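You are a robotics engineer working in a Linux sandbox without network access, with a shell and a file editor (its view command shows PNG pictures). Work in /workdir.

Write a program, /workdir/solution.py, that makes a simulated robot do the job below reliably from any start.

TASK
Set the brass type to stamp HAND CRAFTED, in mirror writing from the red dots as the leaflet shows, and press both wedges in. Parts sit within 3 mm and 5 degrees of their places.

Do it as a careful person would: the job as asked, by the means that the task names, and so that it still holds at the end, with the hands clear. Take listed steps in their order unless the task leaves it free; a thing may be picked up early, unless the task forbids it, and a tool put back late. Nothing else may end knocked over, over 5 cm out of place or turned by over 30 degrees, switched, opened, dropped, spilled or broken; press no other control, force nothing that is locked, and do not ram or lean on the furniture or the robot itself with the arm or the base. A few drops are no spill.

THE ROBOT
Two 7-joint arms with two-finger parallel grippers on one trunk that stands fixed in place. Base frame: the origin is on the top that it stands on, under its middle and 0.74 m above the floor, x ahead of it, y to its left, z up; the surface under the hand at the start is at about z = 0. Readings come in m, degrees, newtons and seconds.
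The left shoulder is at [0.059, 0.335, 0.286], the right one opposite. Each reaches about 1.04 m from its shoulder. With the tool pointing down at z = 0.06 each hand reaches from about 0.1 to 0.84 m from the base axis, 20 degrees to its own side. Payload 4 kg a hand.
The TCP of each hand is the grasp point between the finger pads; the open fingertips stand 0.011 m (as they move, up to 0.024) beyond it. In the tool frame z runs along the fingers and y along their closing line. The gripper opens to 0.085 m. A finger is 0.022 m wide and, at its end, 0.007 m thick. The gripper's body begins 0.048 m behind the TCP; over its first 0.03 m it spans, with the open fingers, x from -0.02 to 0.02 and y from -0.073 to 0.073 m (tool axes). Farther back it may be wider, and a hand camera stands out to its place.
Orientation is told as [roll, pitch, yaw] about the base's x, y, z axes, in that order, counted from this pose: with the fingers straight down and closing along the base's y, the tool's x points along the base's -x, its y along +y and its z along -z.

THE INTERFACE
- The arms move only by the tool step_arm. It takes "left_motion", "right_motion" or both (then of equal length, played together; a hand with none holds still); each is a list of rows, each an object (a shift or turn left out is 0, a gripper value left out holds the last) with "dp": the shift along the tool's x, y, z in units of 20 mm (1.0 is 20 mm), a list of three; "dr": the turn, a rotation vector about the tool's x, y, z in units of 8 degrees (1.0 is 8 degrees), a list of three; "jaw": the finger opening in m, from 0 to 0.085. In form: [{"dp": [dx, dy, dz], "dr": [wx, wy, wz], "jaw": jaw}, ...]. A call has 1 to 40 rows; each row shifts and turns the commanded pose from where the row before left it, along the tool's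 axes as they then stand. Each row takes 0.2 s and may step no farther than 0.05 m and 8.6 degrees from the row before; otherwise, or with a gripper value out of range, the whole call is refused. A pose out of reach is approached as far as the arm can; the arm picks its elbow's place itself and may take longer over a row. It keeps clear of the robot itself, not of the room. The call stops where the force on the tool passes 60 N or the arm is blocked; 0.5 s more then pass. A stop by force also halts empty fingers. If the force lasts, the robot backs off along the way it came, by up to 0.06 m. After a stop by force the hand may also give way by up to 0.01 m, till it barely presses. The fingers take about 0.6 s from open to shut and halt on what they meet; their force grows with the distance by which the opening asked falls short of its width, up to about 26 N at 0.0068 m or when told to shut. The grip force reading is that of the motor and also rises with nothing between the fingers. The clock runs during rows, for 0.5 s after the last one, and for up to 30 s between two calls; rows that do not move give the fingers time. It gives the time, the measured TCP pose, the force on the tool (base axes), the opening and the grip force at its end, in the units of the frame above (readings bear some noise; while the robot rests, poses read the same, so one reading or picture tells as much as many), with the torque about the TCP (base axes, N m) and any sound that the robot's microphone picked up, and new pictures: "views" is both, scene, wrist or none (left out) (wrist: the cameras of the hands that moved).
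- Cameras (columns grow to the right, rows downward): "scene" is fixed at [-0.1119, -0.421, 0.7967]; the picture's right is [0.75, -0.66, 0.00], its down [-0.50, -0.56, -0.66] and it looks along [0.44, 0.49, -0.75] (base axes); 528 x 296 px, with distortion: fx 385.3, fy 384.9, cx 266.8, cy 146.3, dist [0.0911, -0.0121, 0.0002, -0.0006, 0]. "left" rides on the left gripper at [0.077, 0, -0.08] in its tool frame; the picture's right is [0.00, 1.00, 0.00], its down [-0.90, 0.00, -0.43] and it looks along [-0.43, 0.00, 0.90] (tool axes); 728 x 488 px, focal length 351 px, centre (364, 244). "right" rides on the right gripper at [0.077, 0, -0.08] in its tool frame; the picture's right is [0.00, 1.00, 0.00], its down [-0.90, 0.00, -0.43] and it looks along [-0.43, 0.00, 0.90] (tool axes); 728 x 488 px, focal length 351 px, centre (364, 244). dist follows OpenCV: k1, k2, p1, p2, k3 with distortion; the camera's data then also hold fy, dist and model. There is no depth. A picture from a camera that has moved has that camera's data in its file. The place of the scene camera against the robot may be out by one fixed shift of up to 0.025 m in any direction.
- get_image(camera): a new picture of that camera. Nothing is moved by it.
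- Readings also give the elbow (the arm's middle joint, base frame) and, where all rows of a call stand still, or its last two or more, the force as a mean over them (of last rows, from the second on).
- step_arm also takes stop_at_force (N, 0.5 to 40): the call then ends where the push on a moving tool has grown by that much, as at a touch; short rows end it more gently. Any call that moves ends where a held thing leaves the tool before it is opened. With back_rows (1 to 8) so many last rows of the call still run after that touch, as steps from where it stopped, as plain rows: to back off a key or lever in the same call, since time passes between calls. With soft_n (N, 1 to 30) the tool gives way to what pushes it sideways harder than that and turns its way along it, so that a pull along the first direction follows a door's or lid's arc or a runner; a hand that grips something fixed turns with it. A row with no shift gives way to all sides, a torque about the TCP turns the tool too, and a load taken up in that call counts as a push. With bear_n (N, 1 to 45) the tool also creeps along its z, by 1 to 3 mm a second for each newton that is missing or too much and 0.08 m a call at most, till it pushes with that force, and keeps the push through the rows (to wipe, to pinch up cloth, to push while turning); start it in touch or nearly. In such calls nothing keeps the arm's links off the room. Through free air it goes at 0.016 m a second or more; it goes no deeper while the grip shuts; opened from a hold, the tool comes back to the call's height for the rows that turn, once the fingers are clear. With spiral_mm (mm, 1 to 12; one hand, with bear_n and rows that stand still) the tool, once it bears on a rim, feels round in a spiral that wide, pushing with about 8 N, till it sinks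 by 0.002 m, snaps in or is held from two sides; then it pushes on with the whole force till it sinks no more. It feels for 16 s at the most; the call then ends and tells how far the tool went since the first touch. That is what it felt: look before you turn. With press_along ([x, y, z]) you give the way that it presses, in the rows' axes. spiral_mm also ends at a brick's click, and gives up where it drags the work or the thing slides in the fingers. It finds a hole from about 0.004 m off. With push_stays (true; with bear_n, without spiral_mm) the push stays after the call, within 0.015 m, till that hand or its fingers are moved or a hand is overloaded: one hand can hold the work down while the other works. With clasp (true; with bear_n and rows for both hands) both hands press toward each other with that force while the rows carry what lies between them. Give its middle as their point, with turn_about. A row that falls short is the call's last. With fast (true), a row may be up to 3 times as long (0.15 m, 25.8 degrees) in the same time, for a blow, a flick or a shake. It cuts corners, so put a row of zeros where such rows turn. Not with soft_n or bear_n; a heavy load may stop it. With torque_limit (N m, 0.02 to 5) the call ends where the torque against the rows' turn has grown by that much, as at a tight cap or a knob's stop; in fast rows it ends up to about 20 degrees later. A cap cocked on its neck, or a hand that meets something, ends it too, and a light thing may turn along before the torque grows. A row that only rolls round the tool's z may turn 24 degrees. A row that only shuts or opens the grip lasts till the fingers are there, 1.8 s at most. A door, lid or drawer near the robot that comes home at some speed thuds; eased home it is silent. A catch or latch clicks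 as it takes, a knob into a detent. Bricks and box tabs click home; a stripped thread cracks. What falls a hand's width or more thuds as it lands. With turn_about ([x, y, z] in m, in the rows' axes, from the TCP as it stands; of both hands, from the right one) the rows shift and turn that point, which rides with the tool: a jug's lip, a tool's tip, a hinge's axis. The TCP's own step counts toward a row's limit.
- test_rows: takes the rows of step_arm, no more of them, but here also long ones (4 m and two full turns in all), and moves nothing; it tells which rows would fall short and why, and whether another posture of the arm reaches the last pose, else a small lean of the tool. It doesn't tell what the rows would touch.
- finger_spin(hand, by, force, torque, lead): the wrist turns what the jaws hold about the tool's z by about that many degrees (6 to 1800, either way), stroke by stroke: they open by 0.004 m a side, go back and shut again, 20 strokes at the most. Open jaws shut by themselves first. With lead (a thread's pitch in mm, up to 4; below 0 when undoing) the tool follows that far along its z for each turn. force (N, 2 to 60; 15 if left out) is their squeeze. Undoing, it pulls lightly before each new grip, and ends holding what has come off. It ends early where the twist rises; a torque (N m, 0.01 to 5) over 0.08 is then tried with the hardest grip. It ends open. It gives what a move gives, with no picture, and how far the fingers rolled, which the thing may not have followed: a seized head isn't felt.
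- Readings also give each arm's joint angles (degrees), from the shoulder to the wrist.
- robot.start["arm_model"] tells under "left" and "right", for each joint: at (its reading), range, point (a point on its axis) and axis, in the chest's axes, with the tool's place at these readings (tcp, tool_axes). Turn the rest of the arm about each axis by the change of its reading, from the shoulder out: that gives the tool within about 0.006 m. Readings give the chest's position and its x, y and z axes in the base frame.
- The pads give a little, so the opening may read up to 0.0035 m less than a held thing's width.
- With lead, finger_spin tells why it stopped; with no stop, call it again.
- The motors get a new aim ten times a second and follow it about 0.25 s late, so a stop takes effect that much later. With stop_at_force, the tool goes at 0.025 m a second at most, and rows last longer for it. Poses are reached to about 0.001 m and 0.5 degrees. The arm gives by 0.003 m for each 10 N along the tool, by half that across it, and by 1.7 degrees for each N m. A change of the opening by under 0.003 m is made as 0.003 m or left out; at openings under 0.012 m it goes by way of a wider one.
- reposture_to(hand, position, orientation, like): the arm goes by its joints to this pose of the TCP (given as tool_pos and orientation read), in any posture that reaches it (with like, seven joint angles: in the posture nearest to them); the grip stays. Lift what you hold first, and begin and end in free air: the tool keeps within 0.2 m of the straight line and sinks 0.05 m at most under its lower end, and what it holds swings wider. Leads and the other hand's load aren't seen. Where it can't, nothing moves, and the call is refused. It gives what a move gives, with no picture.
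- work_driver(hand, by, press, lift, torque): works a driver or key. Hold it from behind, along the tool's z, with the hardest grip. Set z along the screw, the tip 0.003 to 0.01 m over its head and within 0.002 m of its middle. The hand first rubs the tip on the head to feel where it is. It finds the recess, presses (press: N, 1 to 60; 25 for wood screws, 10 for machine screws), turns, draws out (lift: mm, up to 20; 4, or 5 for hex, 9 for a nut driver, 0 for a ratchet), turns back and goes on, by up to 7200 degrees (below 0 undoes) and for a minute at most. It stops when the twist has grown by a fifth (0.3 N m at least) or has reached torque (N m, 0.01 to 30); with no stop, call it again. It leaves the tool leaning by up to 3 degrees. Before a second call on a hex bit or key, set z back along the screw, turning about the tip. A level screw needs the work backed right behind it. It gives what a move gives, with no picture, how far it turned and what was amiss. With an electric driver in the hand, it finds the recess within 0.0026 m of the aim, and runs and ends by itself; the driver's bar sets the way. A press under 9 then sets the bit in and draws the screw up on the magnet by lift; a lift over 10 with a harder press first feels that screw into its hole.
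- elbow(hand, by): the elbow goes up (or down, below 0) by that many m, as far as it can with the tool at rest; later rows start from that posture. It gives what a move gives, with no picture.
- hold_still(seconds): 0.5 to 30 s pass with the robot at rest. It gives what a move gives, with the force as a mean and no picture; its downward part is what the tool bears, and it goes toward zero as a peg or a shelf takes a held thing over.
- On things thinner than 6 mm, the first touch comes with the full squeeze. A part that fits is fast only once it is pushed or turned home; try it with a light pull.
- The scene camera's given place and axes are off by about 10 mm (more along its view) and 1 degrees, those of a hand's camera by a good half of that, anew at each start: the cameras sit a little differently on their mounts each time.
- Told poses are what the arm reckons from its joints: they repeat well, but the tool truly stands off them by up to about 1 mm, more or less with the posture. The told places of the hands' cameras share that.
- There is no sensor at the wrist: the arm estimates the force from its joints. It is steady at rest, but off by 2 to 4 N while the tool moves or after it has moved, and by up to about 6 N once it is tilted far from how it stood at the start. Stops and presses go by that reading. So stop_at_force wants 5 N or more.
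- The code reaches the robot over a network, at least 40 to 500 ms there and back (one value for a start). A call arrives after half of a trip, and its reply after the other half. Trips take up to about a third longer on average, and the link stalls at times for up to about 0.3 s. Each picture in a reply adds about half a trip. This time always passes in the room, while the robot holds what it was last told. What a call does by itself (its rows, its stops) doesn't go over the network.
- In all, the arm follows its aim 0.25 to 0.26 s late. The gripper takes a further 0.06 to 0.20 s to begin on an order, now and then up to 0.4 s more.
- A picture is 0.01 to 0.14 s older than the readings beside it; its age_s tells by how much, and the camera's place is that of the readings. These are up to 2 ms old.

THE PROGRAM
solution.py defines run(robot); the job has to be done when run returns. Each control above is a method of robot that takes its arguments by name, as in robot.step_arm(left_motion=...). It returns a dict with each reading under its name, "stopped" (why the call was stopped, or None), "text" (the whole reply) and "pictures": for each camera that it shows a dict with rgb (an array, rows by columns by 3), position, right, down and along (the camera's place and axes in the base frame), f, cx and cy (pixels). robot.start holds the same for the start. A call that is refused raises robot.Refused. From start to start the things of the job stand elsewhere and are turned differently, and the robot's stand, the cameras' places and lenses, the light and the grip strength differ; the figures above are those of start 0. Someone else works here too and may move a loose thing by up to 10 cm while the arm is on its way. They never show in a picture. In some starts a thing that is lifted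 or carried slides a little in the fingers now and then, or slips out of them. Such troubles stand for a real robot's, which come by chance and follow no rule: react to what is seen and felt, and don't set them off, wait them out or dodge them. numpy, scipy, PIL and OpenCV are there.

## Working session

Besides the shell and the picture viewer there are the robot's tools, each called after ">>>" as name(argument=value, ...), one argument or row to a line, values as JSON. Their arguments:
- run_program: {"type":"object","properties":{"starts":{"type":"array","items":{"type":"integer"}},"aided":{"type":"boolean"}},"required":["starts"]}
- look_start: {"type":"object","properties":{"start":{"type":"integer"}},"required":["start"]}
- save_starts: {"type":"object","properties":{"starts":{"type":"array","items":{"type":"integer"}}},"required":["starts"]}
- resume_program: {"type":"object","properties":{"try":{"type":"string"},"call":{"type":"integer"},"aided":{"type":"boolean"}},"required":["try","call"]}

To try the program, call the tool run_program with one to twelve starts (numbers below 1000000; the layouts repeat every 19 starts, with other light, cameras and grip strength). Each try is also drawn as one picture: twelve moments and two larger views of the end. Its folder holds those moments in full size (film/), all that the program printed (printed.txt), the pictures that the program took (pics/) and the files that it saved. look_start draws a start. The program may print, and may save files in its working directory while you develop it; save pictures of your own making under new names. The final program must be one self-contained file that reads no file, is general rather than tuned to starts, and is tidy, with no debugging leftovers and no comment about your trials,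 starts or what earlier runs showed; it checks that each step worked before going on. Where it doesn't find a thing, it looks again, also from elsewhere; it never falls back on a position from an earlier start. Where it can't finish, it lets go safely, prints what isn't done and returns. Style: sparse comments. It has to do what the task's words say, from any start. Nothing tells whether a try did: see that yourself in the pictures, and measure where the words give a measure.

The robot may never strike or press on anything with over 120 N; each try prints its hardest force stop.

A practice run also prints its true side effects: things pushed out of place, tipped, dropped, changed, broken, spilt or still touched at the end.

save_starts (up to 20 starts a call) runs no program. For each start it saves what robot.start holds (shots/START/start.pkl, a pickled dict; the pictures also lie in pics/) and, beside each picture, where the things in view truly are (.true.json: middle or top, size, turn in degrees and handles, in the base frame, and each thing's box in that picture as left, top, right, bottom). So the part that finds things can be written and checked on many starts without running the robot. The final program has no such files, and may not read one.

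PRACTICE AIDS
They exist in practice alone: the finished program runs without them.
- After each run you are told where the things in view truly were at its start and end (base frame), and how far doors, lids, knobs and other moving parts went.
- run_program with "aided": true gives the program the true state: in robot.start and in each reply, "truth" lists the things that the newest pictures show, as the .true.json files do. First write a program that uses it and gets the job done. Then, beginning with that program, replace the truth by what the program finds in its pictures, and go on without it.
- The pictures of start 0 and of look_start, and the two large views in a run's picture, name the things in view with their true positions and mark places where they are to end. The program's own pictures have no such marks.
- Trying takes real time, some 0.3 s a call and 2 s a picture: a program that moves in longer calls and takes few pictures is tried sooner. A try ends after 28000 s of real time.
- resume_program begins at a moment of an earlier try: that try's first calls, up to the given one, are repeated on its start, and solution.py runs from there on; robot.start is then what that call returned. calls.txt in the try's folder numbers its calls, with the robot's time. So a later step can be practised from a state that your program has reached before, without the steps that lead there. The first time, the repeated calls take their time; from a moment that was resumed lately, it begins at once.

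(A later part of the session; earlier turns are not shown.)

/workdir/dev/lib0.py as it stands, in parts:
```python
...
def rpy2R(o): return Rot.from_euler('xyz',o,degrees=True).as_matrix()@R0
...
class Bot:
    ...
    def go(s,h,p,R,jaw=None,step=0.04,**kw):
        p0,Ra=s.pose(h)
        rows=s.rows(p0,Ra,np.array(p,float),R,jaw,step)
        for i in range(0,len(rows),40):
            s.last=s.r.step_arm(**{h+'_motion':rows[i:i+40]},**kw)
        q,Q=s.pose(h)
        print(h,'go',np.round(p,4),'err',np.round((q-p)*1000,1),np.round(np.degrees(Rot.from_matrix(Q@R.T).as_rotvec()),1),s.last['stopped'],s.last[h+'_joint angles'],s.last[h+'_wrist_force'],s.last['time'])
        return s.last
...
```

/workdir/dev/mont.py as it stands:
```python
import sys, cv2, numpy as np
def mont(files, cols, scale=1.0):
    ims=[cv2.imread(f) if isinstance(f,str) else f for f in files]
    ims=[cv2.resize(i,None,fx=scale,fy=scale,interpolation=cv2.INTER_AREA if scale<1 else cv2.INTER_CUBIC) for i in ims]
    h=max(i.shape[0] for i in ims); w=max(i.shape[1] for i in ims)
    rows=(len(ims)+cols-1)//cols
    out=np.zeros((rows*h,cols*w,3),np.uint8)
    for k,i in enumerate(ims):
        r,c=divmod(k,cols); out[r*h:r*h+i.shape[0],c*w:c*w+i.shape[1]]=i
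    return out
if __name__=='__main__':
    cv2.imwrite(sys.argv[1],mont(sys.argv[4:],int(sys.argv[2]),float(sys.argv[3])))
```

```bash
cd /workdir; cat $(ls -d runs/*|tail -1)/printed.txt | cut -c1-900
```

```text
right go [ 0.35 -0.35  0.25] err [-0.9  0.2 -0.2] [ 0.  -0.1  0. ] None [-74.0, 13.1, -80.5, 114.8, 14.5, 63.6, 167.2] [1.9, 0.1, 0.1] 1.9
left go [ 0.33  -0.035  0.1  ] err [-0.7  0.2 -1.3] [ 0.1 -0.1 -0.2] None [45.6, 34.8, -11.7, 101.7, 9.6, 44.5, 28.0] [0.2, -0.2, -1.5] 4.8
zero dp tool mm [-0.  -0.  -0.7] pos [0.3293, -0.0348, 0.0994] [-0.1, 0.0, 89.9] [0.9, -0.5, -1.8] 0.0301 5.6
zero dp tool mm [-0.1 -0.  -0.1] pos [0.3293, -0.0347, 0.0995] [-0.1, 0.0, 89.9] [0.9, -0.5, -1.9] 0.0301 6.4
zero dp tool mm [0.  0.  0.1] pos [0.3293, -0.0347, 0.0994] [-0.1, 0.0, 89.9] [0.9, -0.4, -1.9] 0.0301 7.1
y+0.2 dp tool mm [0. 0. 0.] pos [0.3293, -0.0347, 0.0994] [-0.1, 0.0, 89.9] [0.9, -0.4, -2.0] 0.0301 7.9
y+0.2 dp tool mm [0. 0. 0.] pos [0.3293, -0.0347, 0.0994] [-0.1, 0.0, 89.9] [0.8, -0.5, -1.9] 0.0301 8.7
y+0.2 dp tool mm [0. 0. 0.] pos [0.3293, -0.0347, 0.0994] [-0.1, 0.0, 89.9] [0.8, -0.5, -2.0] 0.0301 9.5
y+0.2 dp tool mm [ 0.9  0.8 -0.2] pos [0.3285, -0.0356, 0.0996] [-0.1, 0.0, 89.9] [1.3, -0.8, -2.2] 0.0301 10.2
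y+0.2 dp tool mm [-0.1  0.   0.1] pos [0.3285, -0.0355, 0.0995] [-0.1, 0.0, 89.9] [1.3, -0.8, -2.2] 0.0301 11.0
y+0.2 dp tool mm [0. 0. 0.] pos [0.3285, -0.0355, 0.0995] [-0.1, 0.0, 89.9] [1.3, -0.9, -2.2] 0.0301 11.8
y+0.2 dp tool mm [0. 0. 0.] pos [0.3285, -0.0355, 0.0995] [-0.1, 0.0, 89.9] [1.4, -0.8, -2.3] 0.0301 12.6
y+0.2 dp tool mm [-0.8  0.6  0.2] pos [0.3279, -0.0347, 0.0993] [-0.1, 0.0, 89.9] [1.2, -0.9, -2.1] 0.0301 13.3
y-0.2 dp tool mm [-0.  -0.1  0. ] pos [0.328, -0.0347, 0.0993] [-0.1, 0.0, 89.9] [1.3, -0.9, -2.1] 0.0301 14.1
y-0.2 dp tool mm [ 0.   0.1 -0. ] pos [0.3279, -0.0347, 0.0993] [-0.1, 0.0, 89.9] [1.2, -0.9, -2.1] 0.0301 14.9
y-0.2 dp tool mm [ 0.7 -0.9  0. ] pos [0.3288, -0.0354, 0.0993] [-0.1, 0.0, 89.9] [0.6, -1.3, -1.9] 0.0301 15.6
y-0.2 dp tool mm [-0.1  0.1  0.1] pos [0.3287, -0.0353, 0.0992] [-0.1, 0.0, 89.9] [0.5, -1.2, -1.9] 0.0301 16.4
y-0.2 dp tool mm [0. 0. 0.] pos [0.3287, -0.0353, 0.0992] [-0.1, 0.0, 89.9] [0.6, -1.2, -2.0] 0.0301 17.2
y-0.2 dp tool mm [-0.7 -0.7  0.1] pos [0.3294, -0.0346, 0.0991] [-0.1, 0.0, 89.9] [0.5, -1.8, -2.3] 0.0301 18.0
y-0.2 dp tool mm [ 0.1 -0.  -0.1] pos [0.3294, -0.0347, 0.0992] [-0.1, 0.0, 89.9] [0.5, -1.8, -2.3] 0.0301 18.7
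y-0.2 dp tool mm [ 0.   0.1 -0. ] pos [0.3293, -0.0347, 0.0992] [-0.1, 0.0, 89.9] [0.5, -1.7, -2.3] 0.0301 19.5
y+1 dp tool mm [ 0.7  0.6 -0.4] pos [0.3287, -0.0354, 0.0996] [-0.1, 0.0, 89.9] [0.3, -2.0, -2.1] 0.0301 20.3
y+1 dp tool mm [-0.7  1.   0.4] pos [0.3277, -0.0347, 0.0992] [-0.1, 0.0, 89.9] [0.9, -3.0, -1.9] 0.0301 21.0
y+1 dp tool mm [ 0.2  1.6 -0. ] pos [0.3261, -0.0349, 0.0992] [-0.1, 0.0, 89.9] [1.1, -3.4, -2.8] 0.0301 21.8
y-1 dp tool mm [ 0.1 -1.9 -0.3] pos [0.328, -0.035, 0.0995] [-0.1, 0.0, 89.9] [0.6, -3.6, -2.5] 0.0301 22.6
y-1 dp tool mm [ 0.6 -0.7  0.1] pos [0.3287, -0.0356, 0.0994] [-0.1, 0.0, 89.9] [0.7, -3.2, -2.9] 0.0301 23.4
y-1 dp tool mm [-1.  -0.6  0.2] pos [0.3293, -0.0346, 0.0992] [-0.1, 0.0, 89.9] [0.7, -2.9, -1.9] 0.0301 24.1
x+1 dp tool mm [ 1.7 -0.1  0. ] pos [0.3294, -0.0363, 0.0992] [-0.1, 0.0, 89.9] [0.1, -2.6, -2.7] 0.0301 24.9
x+1 dp tool mm [ 0.6 -0.6 -0.7] pos [0.33, -0.0369, 0.0999] [-0.1, 0.0, 89.9] [0.4, -2.5, -3.5] 0.0301 25.7
x+1 dp tool mm [ 1.   0.5 -0.2] pos [0.3295, -0.0379, 0.1001] [-0.1, 0.0, 89.9] [0.7, -2.4, -3.2] 0.0301 26.4
x-1 dp tool mm [-0.9 -0.6  0.2] pos [0.3301, -0.037, 0.0999] [-0.1, 0.0, 89.9] [0.5, -2.4, -3.4] 0.0301 27.2
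x-1 dp tool mm [-0.8  0.7  0.1] pos [0.3294, -0.0362, 0.0998] [-0.1, 0.0, 89.9] [0.9, -2.5, -3.3] 0.0301 28.0
x-1 dp tool mm [-1.7  0.1 -0.2] pos [0.3293, -0.0345, 0.1] [0.0, -0.1, 89.9] [1.3, -2.0, -2.9] 0.0301 28.8
z+5 dp tool mm [ 0.7 -0.3  5.6] pos [0.3296, -0.0352, 0.0944] [-0.1, -0.1, 89.9] [1.6, -1.2, -1.4] 0.0301 29.5
z+5 dp tool mm [0.  0.1 4.7] pos [0.3295, -0.0352, 0.0897] [-0.1, 0.0, 89.9] [1.6, -1.1, -0.9] 0.0301 30.3
z+5 dp tool mm [-0.5  0.5  5.1] pos [0.329, -0.0347, 0.0846] [0.0, -0.1, 89.9] [1.0, -0.8, -0.4] 0.0301 31.1
z+5 dp tool mm [ 0.7 -0.9  5. ] pos [0.3299, -0.0354, 0.0796] [-0.1, 0.0, 89.9] [-0.3, -0.9, -0.8] 0.0301 31.9
zero5 dp tool mm [-0.1  0.2 -0. ] pos [0.3297, -0.0353, 0.0796] [-0.1, 0.0, 89.9] [-0.3, -1.0, -0.7] 0.0301 33.5
zero5 dp tool mm [0. 0. 0.] pos [0.3297, -0.0353, 0.0796] [-0.1, 0.0, 89.9] [-0.2, -1.0, -0.6] 0.0301 35.0
z-5 dp tool mm [-0.8  0.6 -4.5] pos [0.3291, -0.0345, 0.0841] [-0.1, 0.0, 89.9] [-0.7, -1.1, -1.7] 0.0301 35.8
z-5 dp tool mm [ 0.9 -0.9 -6. ] pos [0.33, -0.0354, 0.0901] [-0.1, 0.0, 89.9] [-1.2, 0.6, -2.2] 0.0301 36.5
z-5 dp tool mm [-0.5  0.5 -5.2] pos [0.3295, -0.0349, 0.0953] [-0.1, 0.0, 89.9] [-0.9, 0.0, -2.7] 0.0301 37.3
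z-5 dp tool mm [ 0.1 -0.2 -4. ] pos [0.3297, -0.035, 0.0993] [-0.1, 0.0, 89.9] [-1.0, -1.3, -3.2] 0.0301 38.1
rz.3 dp tool mm [ 0.3 -0.  -0.2] pos [0.3297, -0.0353, 0.0995] [-0.1, 0.0, 89.9] [-0.6, -1.9, -3.2] 0.0301 38.9
rz.3 dp tool mm [-0.1 -0.1  0. ] pos [0.3298, -0.0352, 0.0995] [-0.1, 0.0, 89.4] [-0.9, -2.2, -3.4] 0.0301 39.6
rz.3 dp tool mm [-0.  -0.1  0. ] pos [0.3299, -0.0352, 0.0995] [-0.1, 0.0, 88.9] [-1.1, -2.2, -3.3] 0.0301 40.4
rx.3 dp tool mm [0.1 0.2 0.1] pos [0.3297, -0.0353, 0.0994] [-0.1, 0.0, 88.9] [-1.1, -2.1, -3.3] 0.0301 41.2
rx.3 dp tool mm [-0.3  0.2  0.2] pos [0.3295, -0.035, 0.0992] [-0.7, -0.1, 88.9] [-0.4, -1.6, -3.6] 0.0301 42.0
rx.3 dp tool mm [ 0.3 -0.1 -0.2] pos [0.3296, -0.0353, 0.0994] [-0.8, -0.1, 88.9] [-0.4, -1.5, -3.6] 0.0301 42.8
time: 42.8
left_tool_pos: [0.3296, -0.0353, 0.0994]
left_orientation: [-0.8, -0.1, 88.9]
left_wrist_force: [-0.4, -1.5, -3.6]
left_torque: [0.05, 0.05, 0.11]
left_opening: 0.0301
left_grip_force: 0.1
left_joint angles: [45.9, 34.6, -11.7, 102.0, 10.5, 44.1, 27.9]
left_elbow: [0.2291, 0.1631, 0.6331]
right_tool_pos: [0.3499, -0.3499, 0.25]
right_orientation: [0.0, 0.0, 0.0]
right_wrist_force: [1.8, 0.0, -0.1]
right_torque: [0.1, 0.21, -0.03]
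right_opening: 0.0851
right_grip_force: 0.1
right_joint angles: [-73.3, 13.4, -80.1, 114.6, 14.7, 63.9, 166.9]
right_elbow: [0.076, -0.4201, 0.697]
left joints allow a turn about the tool's z of: [190.0, -270.0]
chest position: [-0.0, 0.0, 0.286]
chest axes: [[1.0, 0.0, 0.0], [0.0, 1.0, 0.0], [0.0, 0.0, 1.0]]
{'stopped': None, 'text': 'every row is in reach', 'every row is in reach': '', 'pictures': {}}
{'stopped': None, 'text': 'every row is in reach', 'every row is in reach': '', 'pictures': {}}
{'stopped': None, 'text': 'every row is in reach', 'every row is in reach': '', 'pictures': {}}
{'stopped': None, 'text': 'every row is in reach', 'every row is in reach': '', 'pictures': {}}
{'stopped': None, 'text': 'left hand would fall short: row 1 (row 1: joint 6, 7 at its end (1 is at the shoulder); short by 0.0 m and 42.0 degrees; another posture of the arm reaches the last pose)', 'left hand would fall short': 'row 1 (row 1: joint 6, 7 at its end (1 is at the shoulder); short by 0.0 m and 42.0 degrees; another posture of the arm reaches the last pose)', 'pictures': {}}
```

```bash
cd /workdir; cat dev/lib0.py > solution.py; cat >> solution.py <<'E'
def run(robot):
    b=Bot(robot)
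    log=[]
    def shot(h,tag):
        b.last=robot.hold_still(seconds=0.5)
        r=robot.get_image(camera=h)
        log.append(dict(hand=h,tag=tag,read={k:v for k,v in b.last.items() if k not in('pictures','text')},pic=r['pictures'][h],truth=r.get('truth')))
    C=np.array([0.33,-0.035,0.032])
    cam=np.array([0.077,0,-0.08]); al=np.array([-0.43,0,0.9025])
    b.go('right',[0.35,-0.35,0.25],rpy2R([0,0,0]))
    for h,yaws in (('left',(0,45,90,135,-45,-90)),('right',(0,-45,-90,-135,45,90))):
        for yaw in yaws:
            if abs(yaw)==45 and yaws.index(yaw)==4: b.go(h,C+[0,0,0.15],rpy2R([0,0,0]))
            for d,pitch in ((0.2,20),(0.15,0)):
                R=rpy2R([0,pitch,yaw])
                a=R@(al+np.array([0.2,0,0.1])); a/=np.linalg.norm(a)
                p=C-a*d-R@cam
                b.go(h,p,R,jaw=0.085); shot(h,'holder')
        for j in (0.06,0.03,0.016,0.0):
            b.last=robot.step_arm(**{h+'_motion':[{'jaw':j}]}); shot(h,'jaw')
        b.go(h,C+[0,0,0.15],rpy2R([0,0,0]),jaw=0.085)
        b.go(h,[0.3,0.35 if h=='left' else -0.35,0.25],rpy2R([0,0,0]))
    pickle.dump(log,open('log.pkl','wb'))
E
```

```text
(no output)
```

>>> run_program(
  starts=[0],
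  aided=true,
)

```text
start 0: the program ran to its end; ended at 109 s after 103 calls; force stops 0; side effects: none; picture: runs/004_start0/film.png
truly, at the start (base frame, m): diamond type block middle [0.368, 0.219, 0.023], turned 14.0 degrees; letter h type block middle [0.402, -0.299, 0.023], turned 125.0 degrees; letter a type block middle [0.249, 0.121, 0.023], turned -37.0 degrees; letter n type block middle [0.147, -0.12, 0.011], turned 15.0 degrees; letter d type block middle [0.331, 0.107, 0.023], turned -108.0 degrees; diamond type block middle [0.382, 0.294, 0.023], turned 57.0 degrees; letter c type block middle [0.244, 0.208, 0.023], turned -143.0 degrees; letter r type block middle [0.218, -0.097, 0.023], turned 29.0 degrees; letter a type block middle [0.397, -0.166, 0.023], turned 79.0 degrees; letter f type block middle [0.393, -0.243, 0.023], turned -130.0 degrees; letter t type block middle [0.248, -0.139, 0.023], turned 146.0 degrees; letter e type block middle [0.165, -0.03, 0.011], turned 175.0 degrees; letter d type block middle [0.249, 0.05, 0.023], turned -86.0 degrees; locking wedge middle [0.335, -0.227, 0.018], turned -170.0 degrees; locking wedge middle [0.155, -0.169, 0.006], turned -73.0 degrees; type leaflet middle [0.616, -0.04, 0.133], turned -92.0 degrees
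truly, at the end (base frame, m): diamond type block middle [0.368, 0.219, 0.023], turned 14.0 degrees; letter h type block middle [0.402, -0.299, 0.023], turned 125.0 degrees; letter a type block middle [0.249, 0.121, 0.023], turned -37.0 degrees; letter n type block middle [0.147, -0.12, 0.011], turned 15.0 degrees; letter d type block middle [0.331, 0.107, 0.023], turned -108.0 degrees; diamond type block middle [0.382, 0.294, 0.023], turned 57.0 degrees; letter c type block middle [0.244, 0.208, 0.023], turned -143.0 degrees; letter r type block middle [0.218, -0.097, 0.023], turned 29.0 degrees; letter a type block middle [0.397, -0.166, 0.023], turned 79.0 degrees; letter f type block middle [0.393, -0.243, 0.023], turned -130.0 degrees; letter t type block middle [0.248, -0.139, 0.023], turned 146.0 degrees; letter e type block middle [0.165, -0.03, 0.011], turned 175.0 degrees; letter d type block middle [0.249, 0.05, 0.023], turned -86.0 degrees; locking wedge middle [0.335, -0.227, 0.018], turned -170.0 degrees; locking wedge middle [0.155, -0.169, 0.006], turned -73.0 degrees; letter b type block middle [0.29, 0.232, 0.023], turned -90.0 degrees
.2 -0. ] None [20.2, 60.0, -70.6, 93.2, 59.2, 71.4, 167.0] [0.4, -2.1, -3.7] 39.3
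left go [ 0.33  -0.035  0.182] err [-0.3  0.5  0. ] [-0.4 -0.2  0.2] None [17.9, 39.6, -58.7, 95.1, 36.7, 66.1, 93.7] [-1.5, -1.9, -1.8] 52.2
left go [0.3  0.35 0.25] err [ 0.1 -1.1  2.2] [-0.1 -0.   0.1] None [-80.4, 35.6, -111.8, 120.9, 33.6, 76.5, 135.3] [0.0, -1.8, -2.4] 54.8
right go [ 0.3996 -0.035   0.129 ] err [-0.1  0.1 -0.9] [-0.3 -0.   0.1] None [6.9, 52.8, -51.6, 82.6, 24.6, 75.3, 120.8] [0.3, -0.7, -0.1] 57.3
right go [ 0.3735 -0.035   0.0982] err [-0.5  0.   0.2] [ 0.1 -0.1 -0.1] None [13.5, 40.7, -45.4, 105.7, 37.5, 49.6, 102.4] [1.1, -0.4, 0.0] 59.6
right go [ 0.3792 -0.0842  0.129 ] err [0.5 0.4 0.5] [-0.2 -0.2 -0.2] None [-7.8, 40.2, -48.4, 104.9, 12.5, 50.4, 92.5] [0.2, -0.2, -0.2] 62.8
right go [ 0.3607 -0.0657  0.0982] err [ 0.4 -0.4 -0.1] [0.3 0.3 0.3] None [17.1, 34.0, -33.7, 111.4, 26.6, 42.5, 68.9] [1.3, -0.1, 0.3] 65.1
right go [ 0.33   -0.1046  0.129 ] err [-0.8  0.6  0.3] [-0.3 -0.4 -0.4] None [-10.0, 23.9, -43.8, 129.4, -1.3, 22.4, 61.1] [0.2, -0.1, 0.4] 68.2
right go [ 0.33   -0.0785  0.0982] err [-0.6 -0.1 -0.2] [-0.   0.2 -0. ] None [27.8, 28.1, -20.1, 117.6, 15.3, 36.9, 32.0] [0.5, 0.0, 1.0] 70.7
right go [ 0.2808 -0.0842  0.129 ] err [ 0.  -0.4  0. ] [0.2 0.2 0. ] None [48.3, 11.0, -0.5, 141.6, 8.3, 7.6, -11.8] [0.8, 0.1, 0.2] 73.9
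right go [ 0.2993 -0.0657  0.0982] err [-0.3  0.4 -0.3] [-0.2 -0.1 -0.2] None [46.0, 25.3, -2.4, 120.2, 2.1, 34.6, -5.1] [1.5, -0.4, 0.6] 76.2
right go [ 0.33  -0.035  0.182] err [-0.5  0.4 -0.3] [ 0.2 -0.1  0.1] None [17.0, 26.7, -42.5, 105.3, 21.5, 56.1, 111.4] [1.3, -0.5, 0.2] 81.4
right go [0.3792 0.0142 0.129 ] err [-0.1 -0.6  0.1] [-0.3  0.1  0. ] None [24.7, 55.2, -47.0, 72.6, 30.8, 86.8, 153.8] [0.7, 0.0, -0.3] 83.3
right go [ 0.3607 -0.0043  0.0982] err [ 0.5 -0.  -0.3] [ 0.  -0.4  0.1] None [14.8, 45.0, -52.3, 103.1, 44.0, 54.3, 138.6] [0.2, 0.4, 0.2] 85.7
right go [0.33   0.0346 0.129 ] err [0.1 0.4 0.2] [-0.   0.2  0.2] None [31.5, 56.7, -58.8, 80.6, 47.5, 90.2, 175.5] [1.4, 0.4, 0.9] 89.0
right go [0.33   0.0085 0.0982] err [-0.8 -0.3  0.6] [ 0.2 -0.1 -0. ] None [12.6, 51.4, -65.5, 105.1, 54.1, 61.4, 170.3] [1.3, -0.1, 1.2] 91.3
right go [ 0.33  -0.035  0.182] err [0.4 0.6 0.7] [ 0.  -0.1  0. ] None [11.1, 30.2, -52.7, 104.8, 27.9, 58.9, 105.1] [1.0, -1.0, -0.2] 104.6
right go [ 0.3  -0.35  0.25] err [ 0.2 -0.5  0.5] [0.  0.  0.1] None [46.0, -9.3, 44.9, 123.8, 7.4, 63.0, 175.2] [1.0, 0.3, -1.0] 109.0
```

```bash
cd /workdir; D=$(ls -d runs/*|tail -1); echo $D; python3 - <<E
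import sys,pickle,numpy as np,cv2
sys.path.insert(0,'dev')
from lib0 import *
from mont import mont
L=pickle.load(open('$D/log.pkl','rb'))
np.set_printoptions(suppress=True,linewidth=200)
for e in L:
    h=e['hand'];p=np.array(e['read'][h+'_tool_pos']);R=rpy2R(e['read'][h+'_orientation']);c=e['pic']
    Rc=np.array([c['right'],c['down'],c['along']]).T
    Rn=np.array([[0,1,0],[-0.9025,0,-0.4307],[-0.4307,0,0.9025]]).T
    print(h,np.round(R.T@(c['position']-p)*1000,1),np.round(np.degrees(Rot.from_matrix(Rn.T@R.T@Rc).as_rotvec()),2),e['read'][h+'_opening'],c['age_s'])
print(L[0]['pic']['position'],L[0]['pic']['right'],L[0]['read'])
cv2.imwrite('dev/m.png',mont([cv2.convertScaleAbs(e['pic']['rgb'][...,::-1],alpha=1.4) for e in [L[i] for i in (0,3,5,12,13,14,15,21,30)]],3,0.7))
E
```

```text
runs/004_start0
left [ 76.5  -0.  -80.4] [-0.03  0.05 -0.11] 0.0851 0.032
left [ 76.1   0.4 -80.2] [ 0.02  0.03 -0.09] 0.0851 0.04
left [ 76.4  -0.4 -80.2] [-0.07  0.05 -0.08] 0.0851 0.045
left [ 76.2  -0.4 -80.1] [ 0.02  0.04 -0.13] 0.0851 0.044
left [ 76.8  -0.7 -80.1] [-0.02  0.03 -0.1 ] 0.0851 0.049
left [ 76.7  -0.7 -80.1] [-0.04  0.   -0.18] 0.0851 0.042
left [ 77.4  -0.4 -79.9] [ 0.03 -0.04 -0.09] 0.0851 0.054
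left [ 77.2  -0.6 -80.1] [-0.    0.07 -0.13] 0.0851 0.033
left [ 76.6   0.8 -80.6] [ 0.07  0.07 -0.11] 0.0851 0.039
left [ 76.9   0.6 -80.2] [-0.    0.14 -0.1 ] 0.0851 0.041
left [ 77.5   0.8 -79.9] [ 0.07  0.   -0.17] 0.0851 0.053
left [ 76.9   0.7 -80.2] [ 0.11  0.07 -0.12] 0.0851 0.03
left [ 76.9   0.7 -80.2] [ 0.12  0.07 -0.12] 0.0605 0.032
left [ 76.9   0.7 -80.3] [ 0.12  0.07 -0.12] 0.0304 0.038
left [ 76.8   0.7 -80.2] [ 0.12  0.06 -0.12] 0.0164 0.054
left [ 77.    0.7 -80.1] [ 0.02  0.07 -0.12] 0.0 0.033
right [ 78.2  -0.1 -79.4] [-0.01  0.05 -0.06] 0.0851 0.048
right [ 78.3  -0.2 -80.3] [ 0.02  0.06 -0.11] 0.0851 0.051
right [ 77.9  -1.3 -79.9] [ 0.06  0.1  -0.13] 0.0851 0.056
right [ 77.9  -0.9 -80. ] [ 0.01  0.05 -0.14] 0.0851 0.035
right [ 76.5  -1.1 -80.3] [ 0.07  0.03 -0.1 ] 0.0851 0.03
right [ 76.6  -1.1 -80.4] [ 0.09  0.03 -0.1 ] 0.0851 0.043
right [ 76.2  -0.9 -80.5] [ 0.06 -0.03 -0.17] 0.0851 0.048
right [ 75.9  -1.3 -80.3] [ 0.08  0.06 -0.12] 0.0851 0.028
right [ 78.    0.8 -79.5] [-0.05 -0.03 -0.18] 0.0851 0.033
right [ 77.9   1.1 -80.1] [-0.04  0.07 -0.16] 0.0851 0.036
right [ 77.2   1.4 -79.9] [-0.01  0.04 -0.14] 0.0851 0.031
right [ 77.2   1.1 -80.3] [ 0.04  0.02 -0.17] 0.0851 0.044
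right [ 77.4   1.1 -80.1] [-0.06  0.02 -0.17] 0.0598 0.056
right [ 77.2   1.1 -80.3] [ 0.04  0.02 -0.17] 0.0301 0.036
right [ 77.4   1.1 -80.1] [-0.06  0.02 -0.16] 0.0161 0.051
right [ 77.4   1.1 -80.1] [-0.05  0.02 -0.17] 0.0 0.041
[ 0.3553 -0.0346  0.2312] [-0.0026  1.      0.004 ] {'stopped': None, 'time': 5.6, 'left_tool_pos': [0.4002, -0.0342, 0.1297], 'left_orientation': [0.2, 19.7, 0.1], 'left_wrist_force': [-0.7, -1.0, -2.4], 'left_mean force': [-0.79, -0.98, -2.37], 'left_torque': [-0.13, -0.14, 0.07], 'left_opening': 0.0851, 'left_grip_force': 0.1, 'left_joint angles': [22.7, 50.8, -33.6, 73.0, 11.3, 75.7, 127.3], 'left_elbow': [0.361, 0.211, 0.5541], 'right_tool_pos': [0.3499, -0.3504, 0.2502], 'right_orientation': [0.0, 0.0, 0.0], 'right_wrist_force': [1.6, 0.5, -0.1], 'right_mean force': [1.75, 0.27, -0.17], 'right_torque': [-0.03, 0.15, -0.07], 'right_opening': 0.0851, 'right_grip_force': 0.2, 'right_joint angles': [-73.4, 13.4, -80.1, 114.5, 14.7, 63.9, 167.0], 'right_elbow': [0.076, -0.4199, 0.697], 'chest position': [-0.0, 0.0, 0.286], 'chest axes': [[1.0, 0.0, 0.0], [0.0, 1.0, 0.0], [0.0, 0.0, 1.0]], 'truth': [{'name': 'diamond type block', 'centre': [0.368, 0.219, 0.023], 'size': [0.019, 0.016, 0.022], 'yaw': 14.0, 'tilt': 0, 'foot_top_z': [0.012, 0.034]}, {'name': 'letter h type block', 'centre': [0.402, -0.299, 0.023], 'size': [0.013, 0.016, 0.022], 'yaw': 125.0, 'tilt': 0, 'foot_top_z': [0.012, 0.034]}, {'name': 'letter a type block', 'centre': [0.249, 0.121, 0.023], 'size': [0.014, 0.016, 0.022], 'yaw': -37.0, 'tilt': 0, 'foot_top_z': [0.012, 0.034]}, {'name': 'letter n type block', 'centre': [0.147, -0.12, 0.011], 'size': [0.013, 0.016, 0.022], 'yaw': 15.0, 'tilt': 0, 'foot_top_z': [0.0, 0.022]}, {'name': 'letter d type block', 'centre': [0.331, 0.107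, 0.023], 'size': [0.013, 0.016, 0.022], 'yaw': -108.0, 'tilt': 0, 'foot_top_z': [0.012, 0.034]}, {'name': 'diamond type block', 'centre': [0.382, 0.294, 0.023], 'size': [0.019, 0.016, 0.022], 'yaw': 57.0, 'tilt': 0, 'foot_top_z': [0.012, 0.034]}, {'name': 'letter c type block', 'centre': [0.244, 0.208, 0.023], 'size': [0.014, 0.016, 0.022], 'yaw': -143.0, 'tilt': 0, 'foot_top_z': [0.012, 0.034]}, {'name': 'letter r type block', 'centre': [0.218, -0.097, 0.023], 'size': [0.014, 0.016, 0.022], 'yaw': 29.0, 'tilt': 0, 'foot_top_z': [0.012, 0.034]}, {'name': 'letter a type block', 'centre': [0.397, -0.166, 0.023], 'size': [0.014, 0.016, 0.022], 'yaw': 79.0, 'tilt': 0, 'foot_top_z': [0.012, 0.034]}, {'name': 'letter f type block', 'centre': [0.393, -0.243, 0.023], 'size': [0.012, 0.016, 0.022], 'yaw': -130.0, 'tilt': 0, 'foot_top_z': [0.012, 0.034]}, {'name': 'letter t type block', 'centre': [0.248, -0.139, 0.023], 'size': [0.013, 0.016, 0.022], 'yaw': 146.0, 'tilt': 0, 'foot_top_z': [0.012, 0.034]}, {'name': 'letter e type block', 'centre': [0.165, -0.03, 0.011], 'size': [0.012, 0.016, 0.022], 'yaw': 175.0, 'tilt': 0, 'foot_top_z': [0.0, 0.022]}, {'name': 'letter d type block', 'centre': [0.249, 0.05, 0.023], 'size': [0.013, 0.016, 0.022], 'yaw': -86.0, 'tilt': 0, 'foot_top_z': [0.012, 0.034]}, {'name': 'locking wedge', 'centre': [0.335, -0.227, 0.018], 'size': [0.012, 0.016, 0.021], 'yaw': -170.0, 'tilt': 90, 'foot_top_z': [0.012, 0.024]}, {'name': 'locking wedge', 'centre': [0.155, -0.169, 0.006], 'size': [0.012, 0.016, 0.021], 'yaw': -73.0, 'tilt': 90, 'foot_top_z': [0.0, 0.012]}, {'name': 'type holder', 'centre': [0.33, -0.035, 0.022], 'size': [0.129, 0.09, 0.02], 'yaw': -90.0, 'tilt': 0, 'foot_top_z': [0.012, 0.032]}]}
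```

View /workdir/dev/m.png

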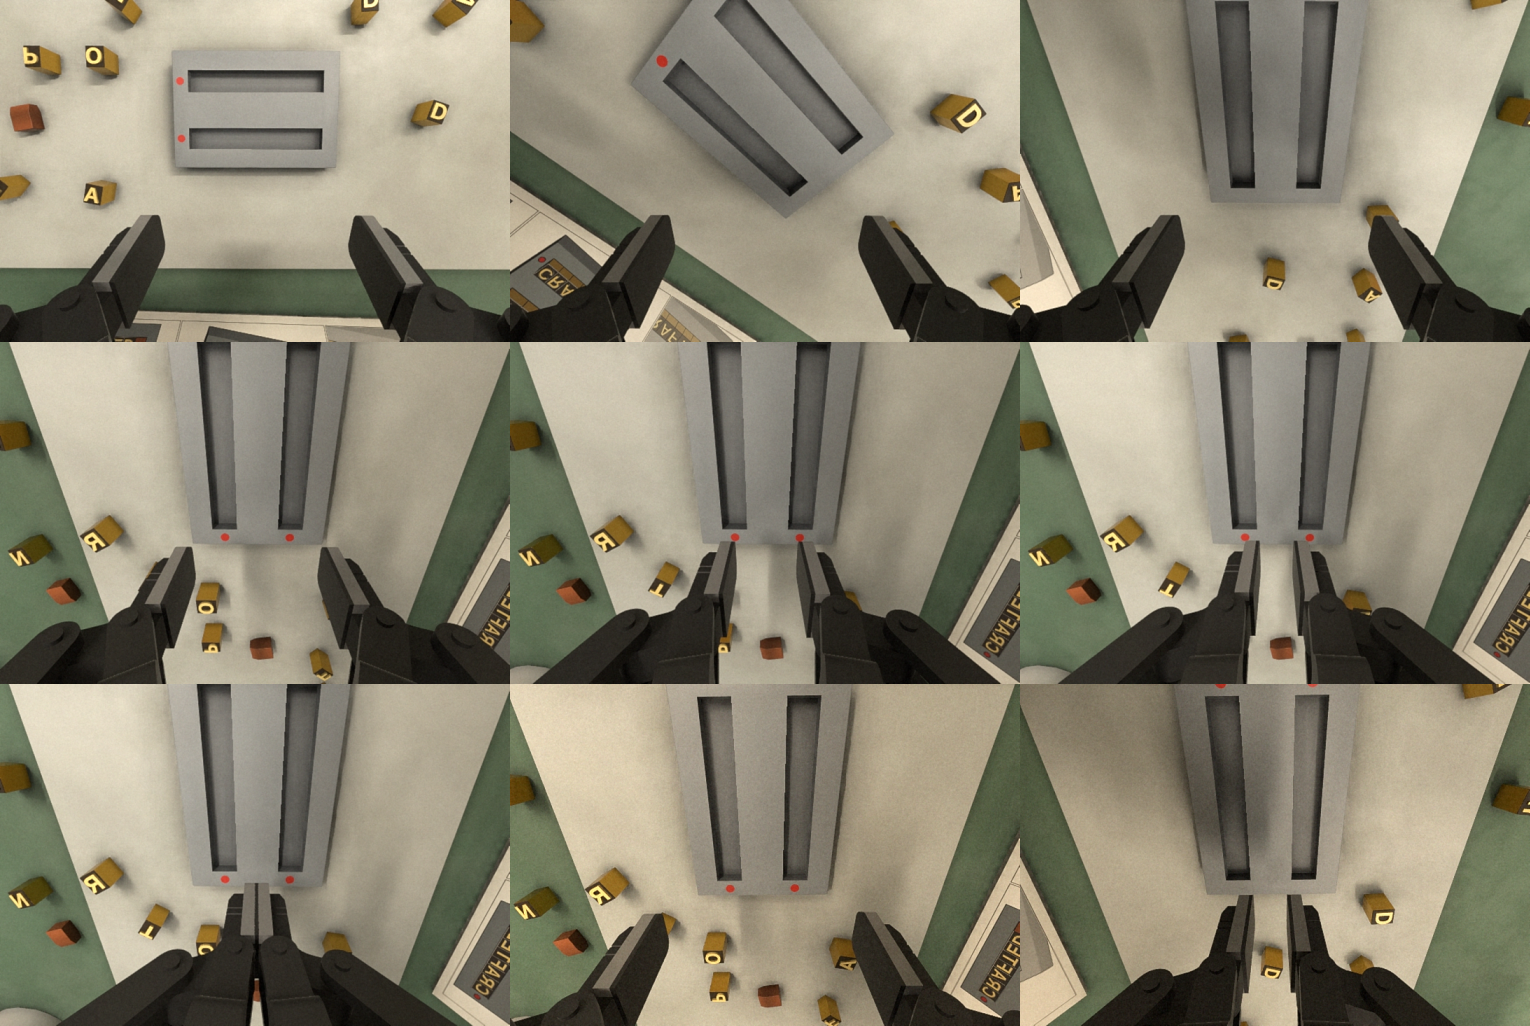

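```bash
cd /workdir; cat > dev/ba0.py <<'E'
import sys,pickle,numpy as np,cv2
sys.path.insert(0,'dev')
from lib0 import *
from scipy.optimize import least_squares
from scipy.ndimage import map_coordinates
np.set_printoptions(suppress=True,linewidth=200,precision=3)
L=[e for e in pickle.load(open(sys.argv[1],'rb')) if e['tag']=='holder']
mode=sys.argv[2]
Rn=np.array([[0,1,0],[-0.9025,0,-0.4307],[-0.4307,0,0.9025]]).T
for e in L:
    h=e['hand'];p=np.array(e['read'][h+'_tool_pos'])*1000;R=rpy2R(e['read'][h+'_orientation']);c=e['pic']
    if mode=='tool': e['p']=p+R@[77,0,-80]; e['R']=R@Rn
    else:
        e['p']=c['position']*1000; e['R']=Rot.from_matrix(np.array([c['right'],c['down'],c['along']]).T).as_matrix()
    e['img']=c['rgb'].astype(np.float32); e['g']=e['img'].mean(2)
    r,g,b=e['img'].transpose(2,0,1)
    m=((r>2.2*g)&(r>2.2*b)&(r>70)).astype(np.uint8)
    n,lab,st,ce=cv2.connectedComponentsWithStats(m)
    e['dots']=[ce[i] for i in range(1,n) if st[i,4]>25 and st[i,4]>0.6*st[i,2]*st[i,3]]
names='lx ly lz lrx lry lrz lf lk rx ry rz rrx rry rrz rf rk hx hy hz hyaw LX LY s0 s1 W S dot D'.split()
x0=np.array([0,0,0,0,0,0,351.4,0]*2+[330,-35,32,-90,129,90,-52,52,17,46,58,12.])
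def proj(e,x,P):
    o=0 if e['hand']=='left' else 8
    R=e['R']@Rot.from_rotvec(np.radians(x[o+3:o+6])).as_matrix(); p=e['p']+e['R']@x[o:o+3]
    q=(P-p)@R; u=q[...,:2]/q[...,2:]
    u=u*(1+x[o+7]*(u**2).sum(-1,keepdims=True))
    return u*x[o+6]+[363.5,243.5]
def model(x):
    hx,hy,hz,yaw,LX,LY,s0,s1,W,S,dot,D=x[16:]
    T=lambda P:np.array(P,float)@Rot.from_euler('z',yaw,degrees=True).as_matrix().T+[hx,hy,hz]
    E=[]
    def rect(a,b,c,d,z): 
        q=[(a,c,z),(b,c,z),(b,d,z),(a,d,z)]
        for i in range(4): E.append((q[i],q[(i+1)%4]))
    rect(-LX/2,LX/2,-LY/2,LY/2,0)
    for s in (-1,1): rect(s0,s1,s*S/2-W/2,s*S/2+W/2,0)
    for s in (-1,1): rect(s0,s1,s*S/2-W/2,s*S/2+W/2,-D)
    return T(E),T([(dot,-S/2,0),(dot,S/2,0)])
def solve(x,fun,free):
    idx=[names.index(n) for n in free]
    def f(v):
        y=x.copy();y[idx]=v;return fun(y)
    r=least_squares(f,x[idx],loss='soft_l1',f_scale=0.5); y=x.copy();y[idx]=r.x
    return y,r
obs=[]
for e in L:
    uv=proj(e,x0,model(x0)[1])
    for k in range(2):
        d=[np.linalg.norm(c-uv[k]) for c in e['dots']]
        if d and min(d)<28: obs.append((e,k,e['dots'][int(np.argmin(d))]))
fd=lambda x:np.concatenate([proj(e,x,model(x)[1])[k]-c for e,k,c in obs])
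cams=[n for n in names[:16] if n[1] not in 'fk']
x,r=solve(x0,fd,cams+['hx','hy','hyaw','S','hz'])
print(len(obs),dict(zip(names,x.round(2).tolist())),np.abs(r.fun).mean())
def measure(x,rad,floor):
    out=[]
    E,_=model(x)
    for e in L:
        uv=proj(e,x,E)
        for k in range(20 if floor else 12):
            a,b=uv[k]; ln=np.linalg.norm(b-a); t=(b-a)/ln; n=np.array([-t[1],t[0]])
            if k>=12:
                up=proj(e,x,E[k-8]); 
                if (a-up[0])@n<5: continue
            for s in np.linspace(0.15,0.85,max(2,int(ln/25))):
                c=a+s*(b-a)
                if not(10<c[0]<718 and 10<c[1]<290): continue
                o=np.arange(-rad-1,rad+1.01,0.5)
                pts=c+o[:,None,None]*n+np.arange(-4,5)[None,:,None]*t
                pr=map_coordinates(e['g'],[pts[...,1],pts[...,0]],order=1).mean(1)
                g=pr[2:]-pr[:-2]
                g=np.abs(g) if (k<4 or k>=12) else -g
                i=np.argmax(g)
                if 1<i<len(g)-2 and g[i]>3:
                    w=np.maximum(g[i-2:i+3]-0.3*g[i],0); d=(o[1:-1][i-2:i+3]*w).sum()/w.sum()
                    out.append((e,k,c+d*n))
    return out
def pack(ms):
    out=[]
    for e in L:
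        m=[(k,c) for ee,k,c in ms if ee is e]
        out.append((e,np.array([k for k,c in m]),np.array([c for k,c in m])))
    return out
def fe(x,P):
    E,_=model(x);res=[]
    for e,k,c in P:
        uv=proj(e,x,E)[k]; t=uv[:,1]-uv[:,0]; t/=np.linalg.norm(t,axis=1,keepdims=True); d=c-uv[:,0]
        res.append(t[:,0]*d[:,1]-t[:,1]*d[:,0])
    return np.concatenate(res+[fd(x)])
for rad,fl,extra in ((6,0,[]),(4,0,[]),(3,0,[]),(3,1,['D']),(2,1,['D']),(2,1,['D','lf','rf','lk','rk'])):
    P=pack(measure(x,rad,fl))
    x,r=solve(x,lambda y:fe(y,P),cams+['hx','hy','hz','hyaw','S','LX','LY','s0','s1','W','dot']+extra)
    print(len(r.fun),' '.join(f'{n}={v:.2f}' for n,v in zip(names,x)),'med',np.median(np.abs(r.fun)).round(3))
pickle.dump(x,open('dev/ba0_%s.pkl'%mode,'wb'))
e=L[3];im=cv2.resize(cv2.convertScaleAbs(e['pic']['rgb'][...,::-1],alpha=1.5),None,fx=3,fy=3,interpolation=cv2.INTER_CUBIC)
for a,b in proj(e,x,model(x)[0]): cv2.line(im,tuple(((a+.5)*3*16-8).astype(int)),tuple(((b+.5)*3*16-8).astype(int)),(0,255,0),1,cv2.LINE_AA,4)
cv2.imwrite('dev/m.png',im[:1000,450:1700])
E
python3 dev/ba0.py runs/004_start0/log.pkl tool;python3 dev/ba0.py runs/004_start0/log.pkl cam
```

```text
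44 {'lx': -0.7, 'ly': 5.36, 'lz': -0.92, 'lrx': 0.42, 'lry': -0.47, 'lrz': 1.12, 'lf': 351.4, 'lk': 0.0, 'rx': 3.28, 'ry': -3.0, 'rz': 0.59, 'rrx': -0.39, 'rry': -0.43, 'rrz': 1.46, 'rf': 351.4, 'rk': 0.0, 'hx': 330.35, 'hy': -36.54, 'hz': 33.19, 'hyaw': -91.21, 'LX': 129.0, 'LY': 90.0, 's0': -52.0, 's1': 52.0, 'W': 17.0, 'S': 44.82, 'dot': 58.0, 'D': 12.0} 0.4911888750287805
1302 lx=-0.17 ly=3.55 lz=2.29 lrx=0.18 lry=-0.50 lrz=0.50 lf=351.40 lk=0.00 rx=2.42 ry=-2.66 rz=3.27 rrx=-0.13 rry=-0.13 rrz=1.19 rf=351.40 rk=0.00 hx=330.46 hy=-35.02 hz=31.89 hyaw=-90.77 LX=128.88 LY=89.85 s0=-49.74 s1=53.63 W=13.87 S=44.00 dot=58.99 D=12.00 med 0.699
1369 lx=-0.83 ly=3.59 lz=1.94 lrx=0.15 lry=-0.49 lrz=1.20 lf=351.40 lk=0.00 rx=1.69 ry=-1.96 rz=2.69 rrx=0.01 rry=-0.06 rrz=1.98 rf=351.40 rk=0.00 hx=330.59 hy=-34.89 hz=31.70 hyaw=-91.51 LX=129.56 LY=90.21 s0=-49.70 s1=54.35 W=13.13 S=43.99 dot=59.33 D=12.00 med 0.739
1337 lx=-1.10 ly=3.38 lz=2.26 lrx=0.11 lry=-0.53 lrz=1.70 lf=351.40 lk=0.00 rx=1.51 ry=-2.26 rz=2.98 rrx=-0.08 rry=-0.10 rrz=2.44 rf=351.40 rk=0.00 hx=330.60 hy=-34.85 hz=31.74 hyaw=-91.99 LX=129.32 LY=89.99 s0=-49.52 s1=54.28 W=12.95 S=43.79 dot=59.23 D=12.00 med 0.727
1369 lx=-1.15 ly=3.54 lz=2.31 lrx=0.15 lry=-0.54 lrz=1.80 lf=351.40 lk=0.00 rx=1.63 ry=-2.30 rz=2.92 rrx=-0.10 rry=-0.15 rrz=2.52 rf=351.40 rk=0.00 hx=330.61 hy=-34.83 hz=31.78 hyaw=-92.07 LX=129.33 LY=89.97 s0=-49.45 s1=54.28 W=12.82 S=43.73 dot=59.25 D=7.46 med 0.725
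1199 lx=-1.13 ly=3.90 lz=2.53 lrx=0.26 lry=-0.51 lrz=1.63 lf=351.40 lk=0.00 rx=1.25 ry=-2.05 rz=3.20 rrx=-0.02 rry=0.00 rrz=2.41 rf=351.40 rk=0.00 hx=330.58 hy=-34.75 hz=32.13 hyaw=-91.93 LX=128.93 LY=89.66 s0=-49.21 s1=54.12 W=12.73 S=43.69 dot=59.14 D=5.61 med 0.585
1161 lx=-1.12 ly=2.59 lz=3.45 lrx=0.34 lry=-0.47 lrz=1.62 lf=362.39 lk=0.01 rx=1.18 ry=-2.91 rz=3.17 rrx=0.14 rry=0.01 rrz=2.40 rf=363.68 rk=0.02 hx=330.56 hy=-34.74 hz=31.07 hyaw=-91.90 LX=124.88 LY=86.80 s0=-47.77 s1=52.60 W=12.22 S=42.49 dot=57.33 D=-111.73 med 0.576
44 {'lx': -1.85, 'ly': 6.63, 'lz': -3.05, 'lrx': 0.67, 'lry': -0.11, 'lrz': 0.91, 'lf': 351.4, 'lk': 0.0, 'rx': 3.02, 'ry': -1.88, 'rz': -1.18, 'rrx': -0.13, 'rry': 0.06, 'rrz': -0.38, 'rf': 351.4, 'rk': 0.0, 'hx': 329.99, 'hy': -36.71, 'hz': 34.36, 'hyaw': -89.91, 'LX': 129.0, 'LY': 90.0, 's0': -52.0, 's1': 52.0, 'W': 17.0, 'S': 44.98, 'dot': 58.0, 'D': 12.0} 0.6765468863356575
1151 lx=-1.66 ly=5.11 lz=-5.67 lrx=0.25 lry=-1.47 lrz=6.05 lf=351.40 lk=0.00 rx=2.03 ry=-0.81 rz=-3.94 rrx=-0.16 rry=-0.92 rrz=5.68 rf=351.40 rk=0.00 hx=330.07 hy=-35.33 hz=32.15 hyaw=-95.75 LX=133.71 LY=93.28 s0=-52.58 s1=55.17 W=14.72 S=45.67 dot=61.06 D=12.00 med 1.561
1242 lx=-0.94 ly=6.59 lz=-6.87 lrx=0.68 lry=-1.59 lrz=5.67 lf=351.40 lk=0.00 rx=1.28 ry=2.49 rz=-5.57 rrx=0.62 rry=-0.74 rrz=5.79 rf=351.40 rk=0.00 hx=330.16 hy=-35.12 hz=33.27 hyaw=-95.63 LX=134.79 LY=93.85 s0=-52.89 s1=56.14 W=13.54 S=45.52 dot=61.54 D=12.00 med 1.246
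1123 lx=-1.23 ly=7.74 lz=-8.42 lrx=0.93 lry=-1.99 lrz=7.57 lf=351.40 lk=0.00 rx=0.64 ry=4.44 rz=-7.53 rrx=0.98 rry=-1.07 rrz=8.03 rf=351.40 rk=0.00 hx=330.18 hy=-35.20 hz=33.73 hyaw=-97.64 LX=135.87 LY=94.84 s0=-53.66 s1=56.89 W=13.29 S=45.82 dot=62.00 D=12.00 med 0.923
1161 lx=-1.36 ly=8.99 lz=-9.63 lrx=1.19 lry=-2.12 lrz=8.15 lf=351.40 lk=0.00 rx=0.30 ry=5.61 rz=-9.09 rrx=1.18 rry=-1.17 rrz=8.76 rf=351.40 rk=0.00 hx=330.26 hy=-35.27 hz=34.09 hyaw=-98.27 LX=136.72 LY=95.52 s0=-54.12 s1=57.49 W=13.22 S=46.15 dot=62.36 D=9.20 med 0.948
954 lx=-1.56 ly=9.88 lz=-10.34 lrx=1.39 lry=-2.14 lrz=8.50 lf=351.40 lk=0.00 rx=0.63 ry=6.10 rz=-9.79 rrx=1.26 rry=-1.36 rrz=9.06 rf=351.40 rk=0.00 hx=330.24 hy=-35.33 hz=34.62 hyaw=-98.60 LX=137.01 LY=95.79 s0=-54.39 s1=57.59 W=13.28 S=46.29 dot=62.45 D=8.89 med 0.673
936 lx=-1.36 ly=11.58 lz=-8.21 lrx=1.33 lry=-2.18 lrz=8.02 lf=335.44 lk=-0.02 rx=0.73 ry=10.32 rz=-16.00 rrx=2.00 rry=-1.36 rrz=8.65 rf=348.49 rk=0.02 hx=330.30 hy=-35.38 hz=36.69 hyaw=-98.18 LX=141.05 LY=98.79 s0=-56.10 s1=59.26 W=13.66 S=47.69 dot=64.26 D=9.53 med 0.64
```

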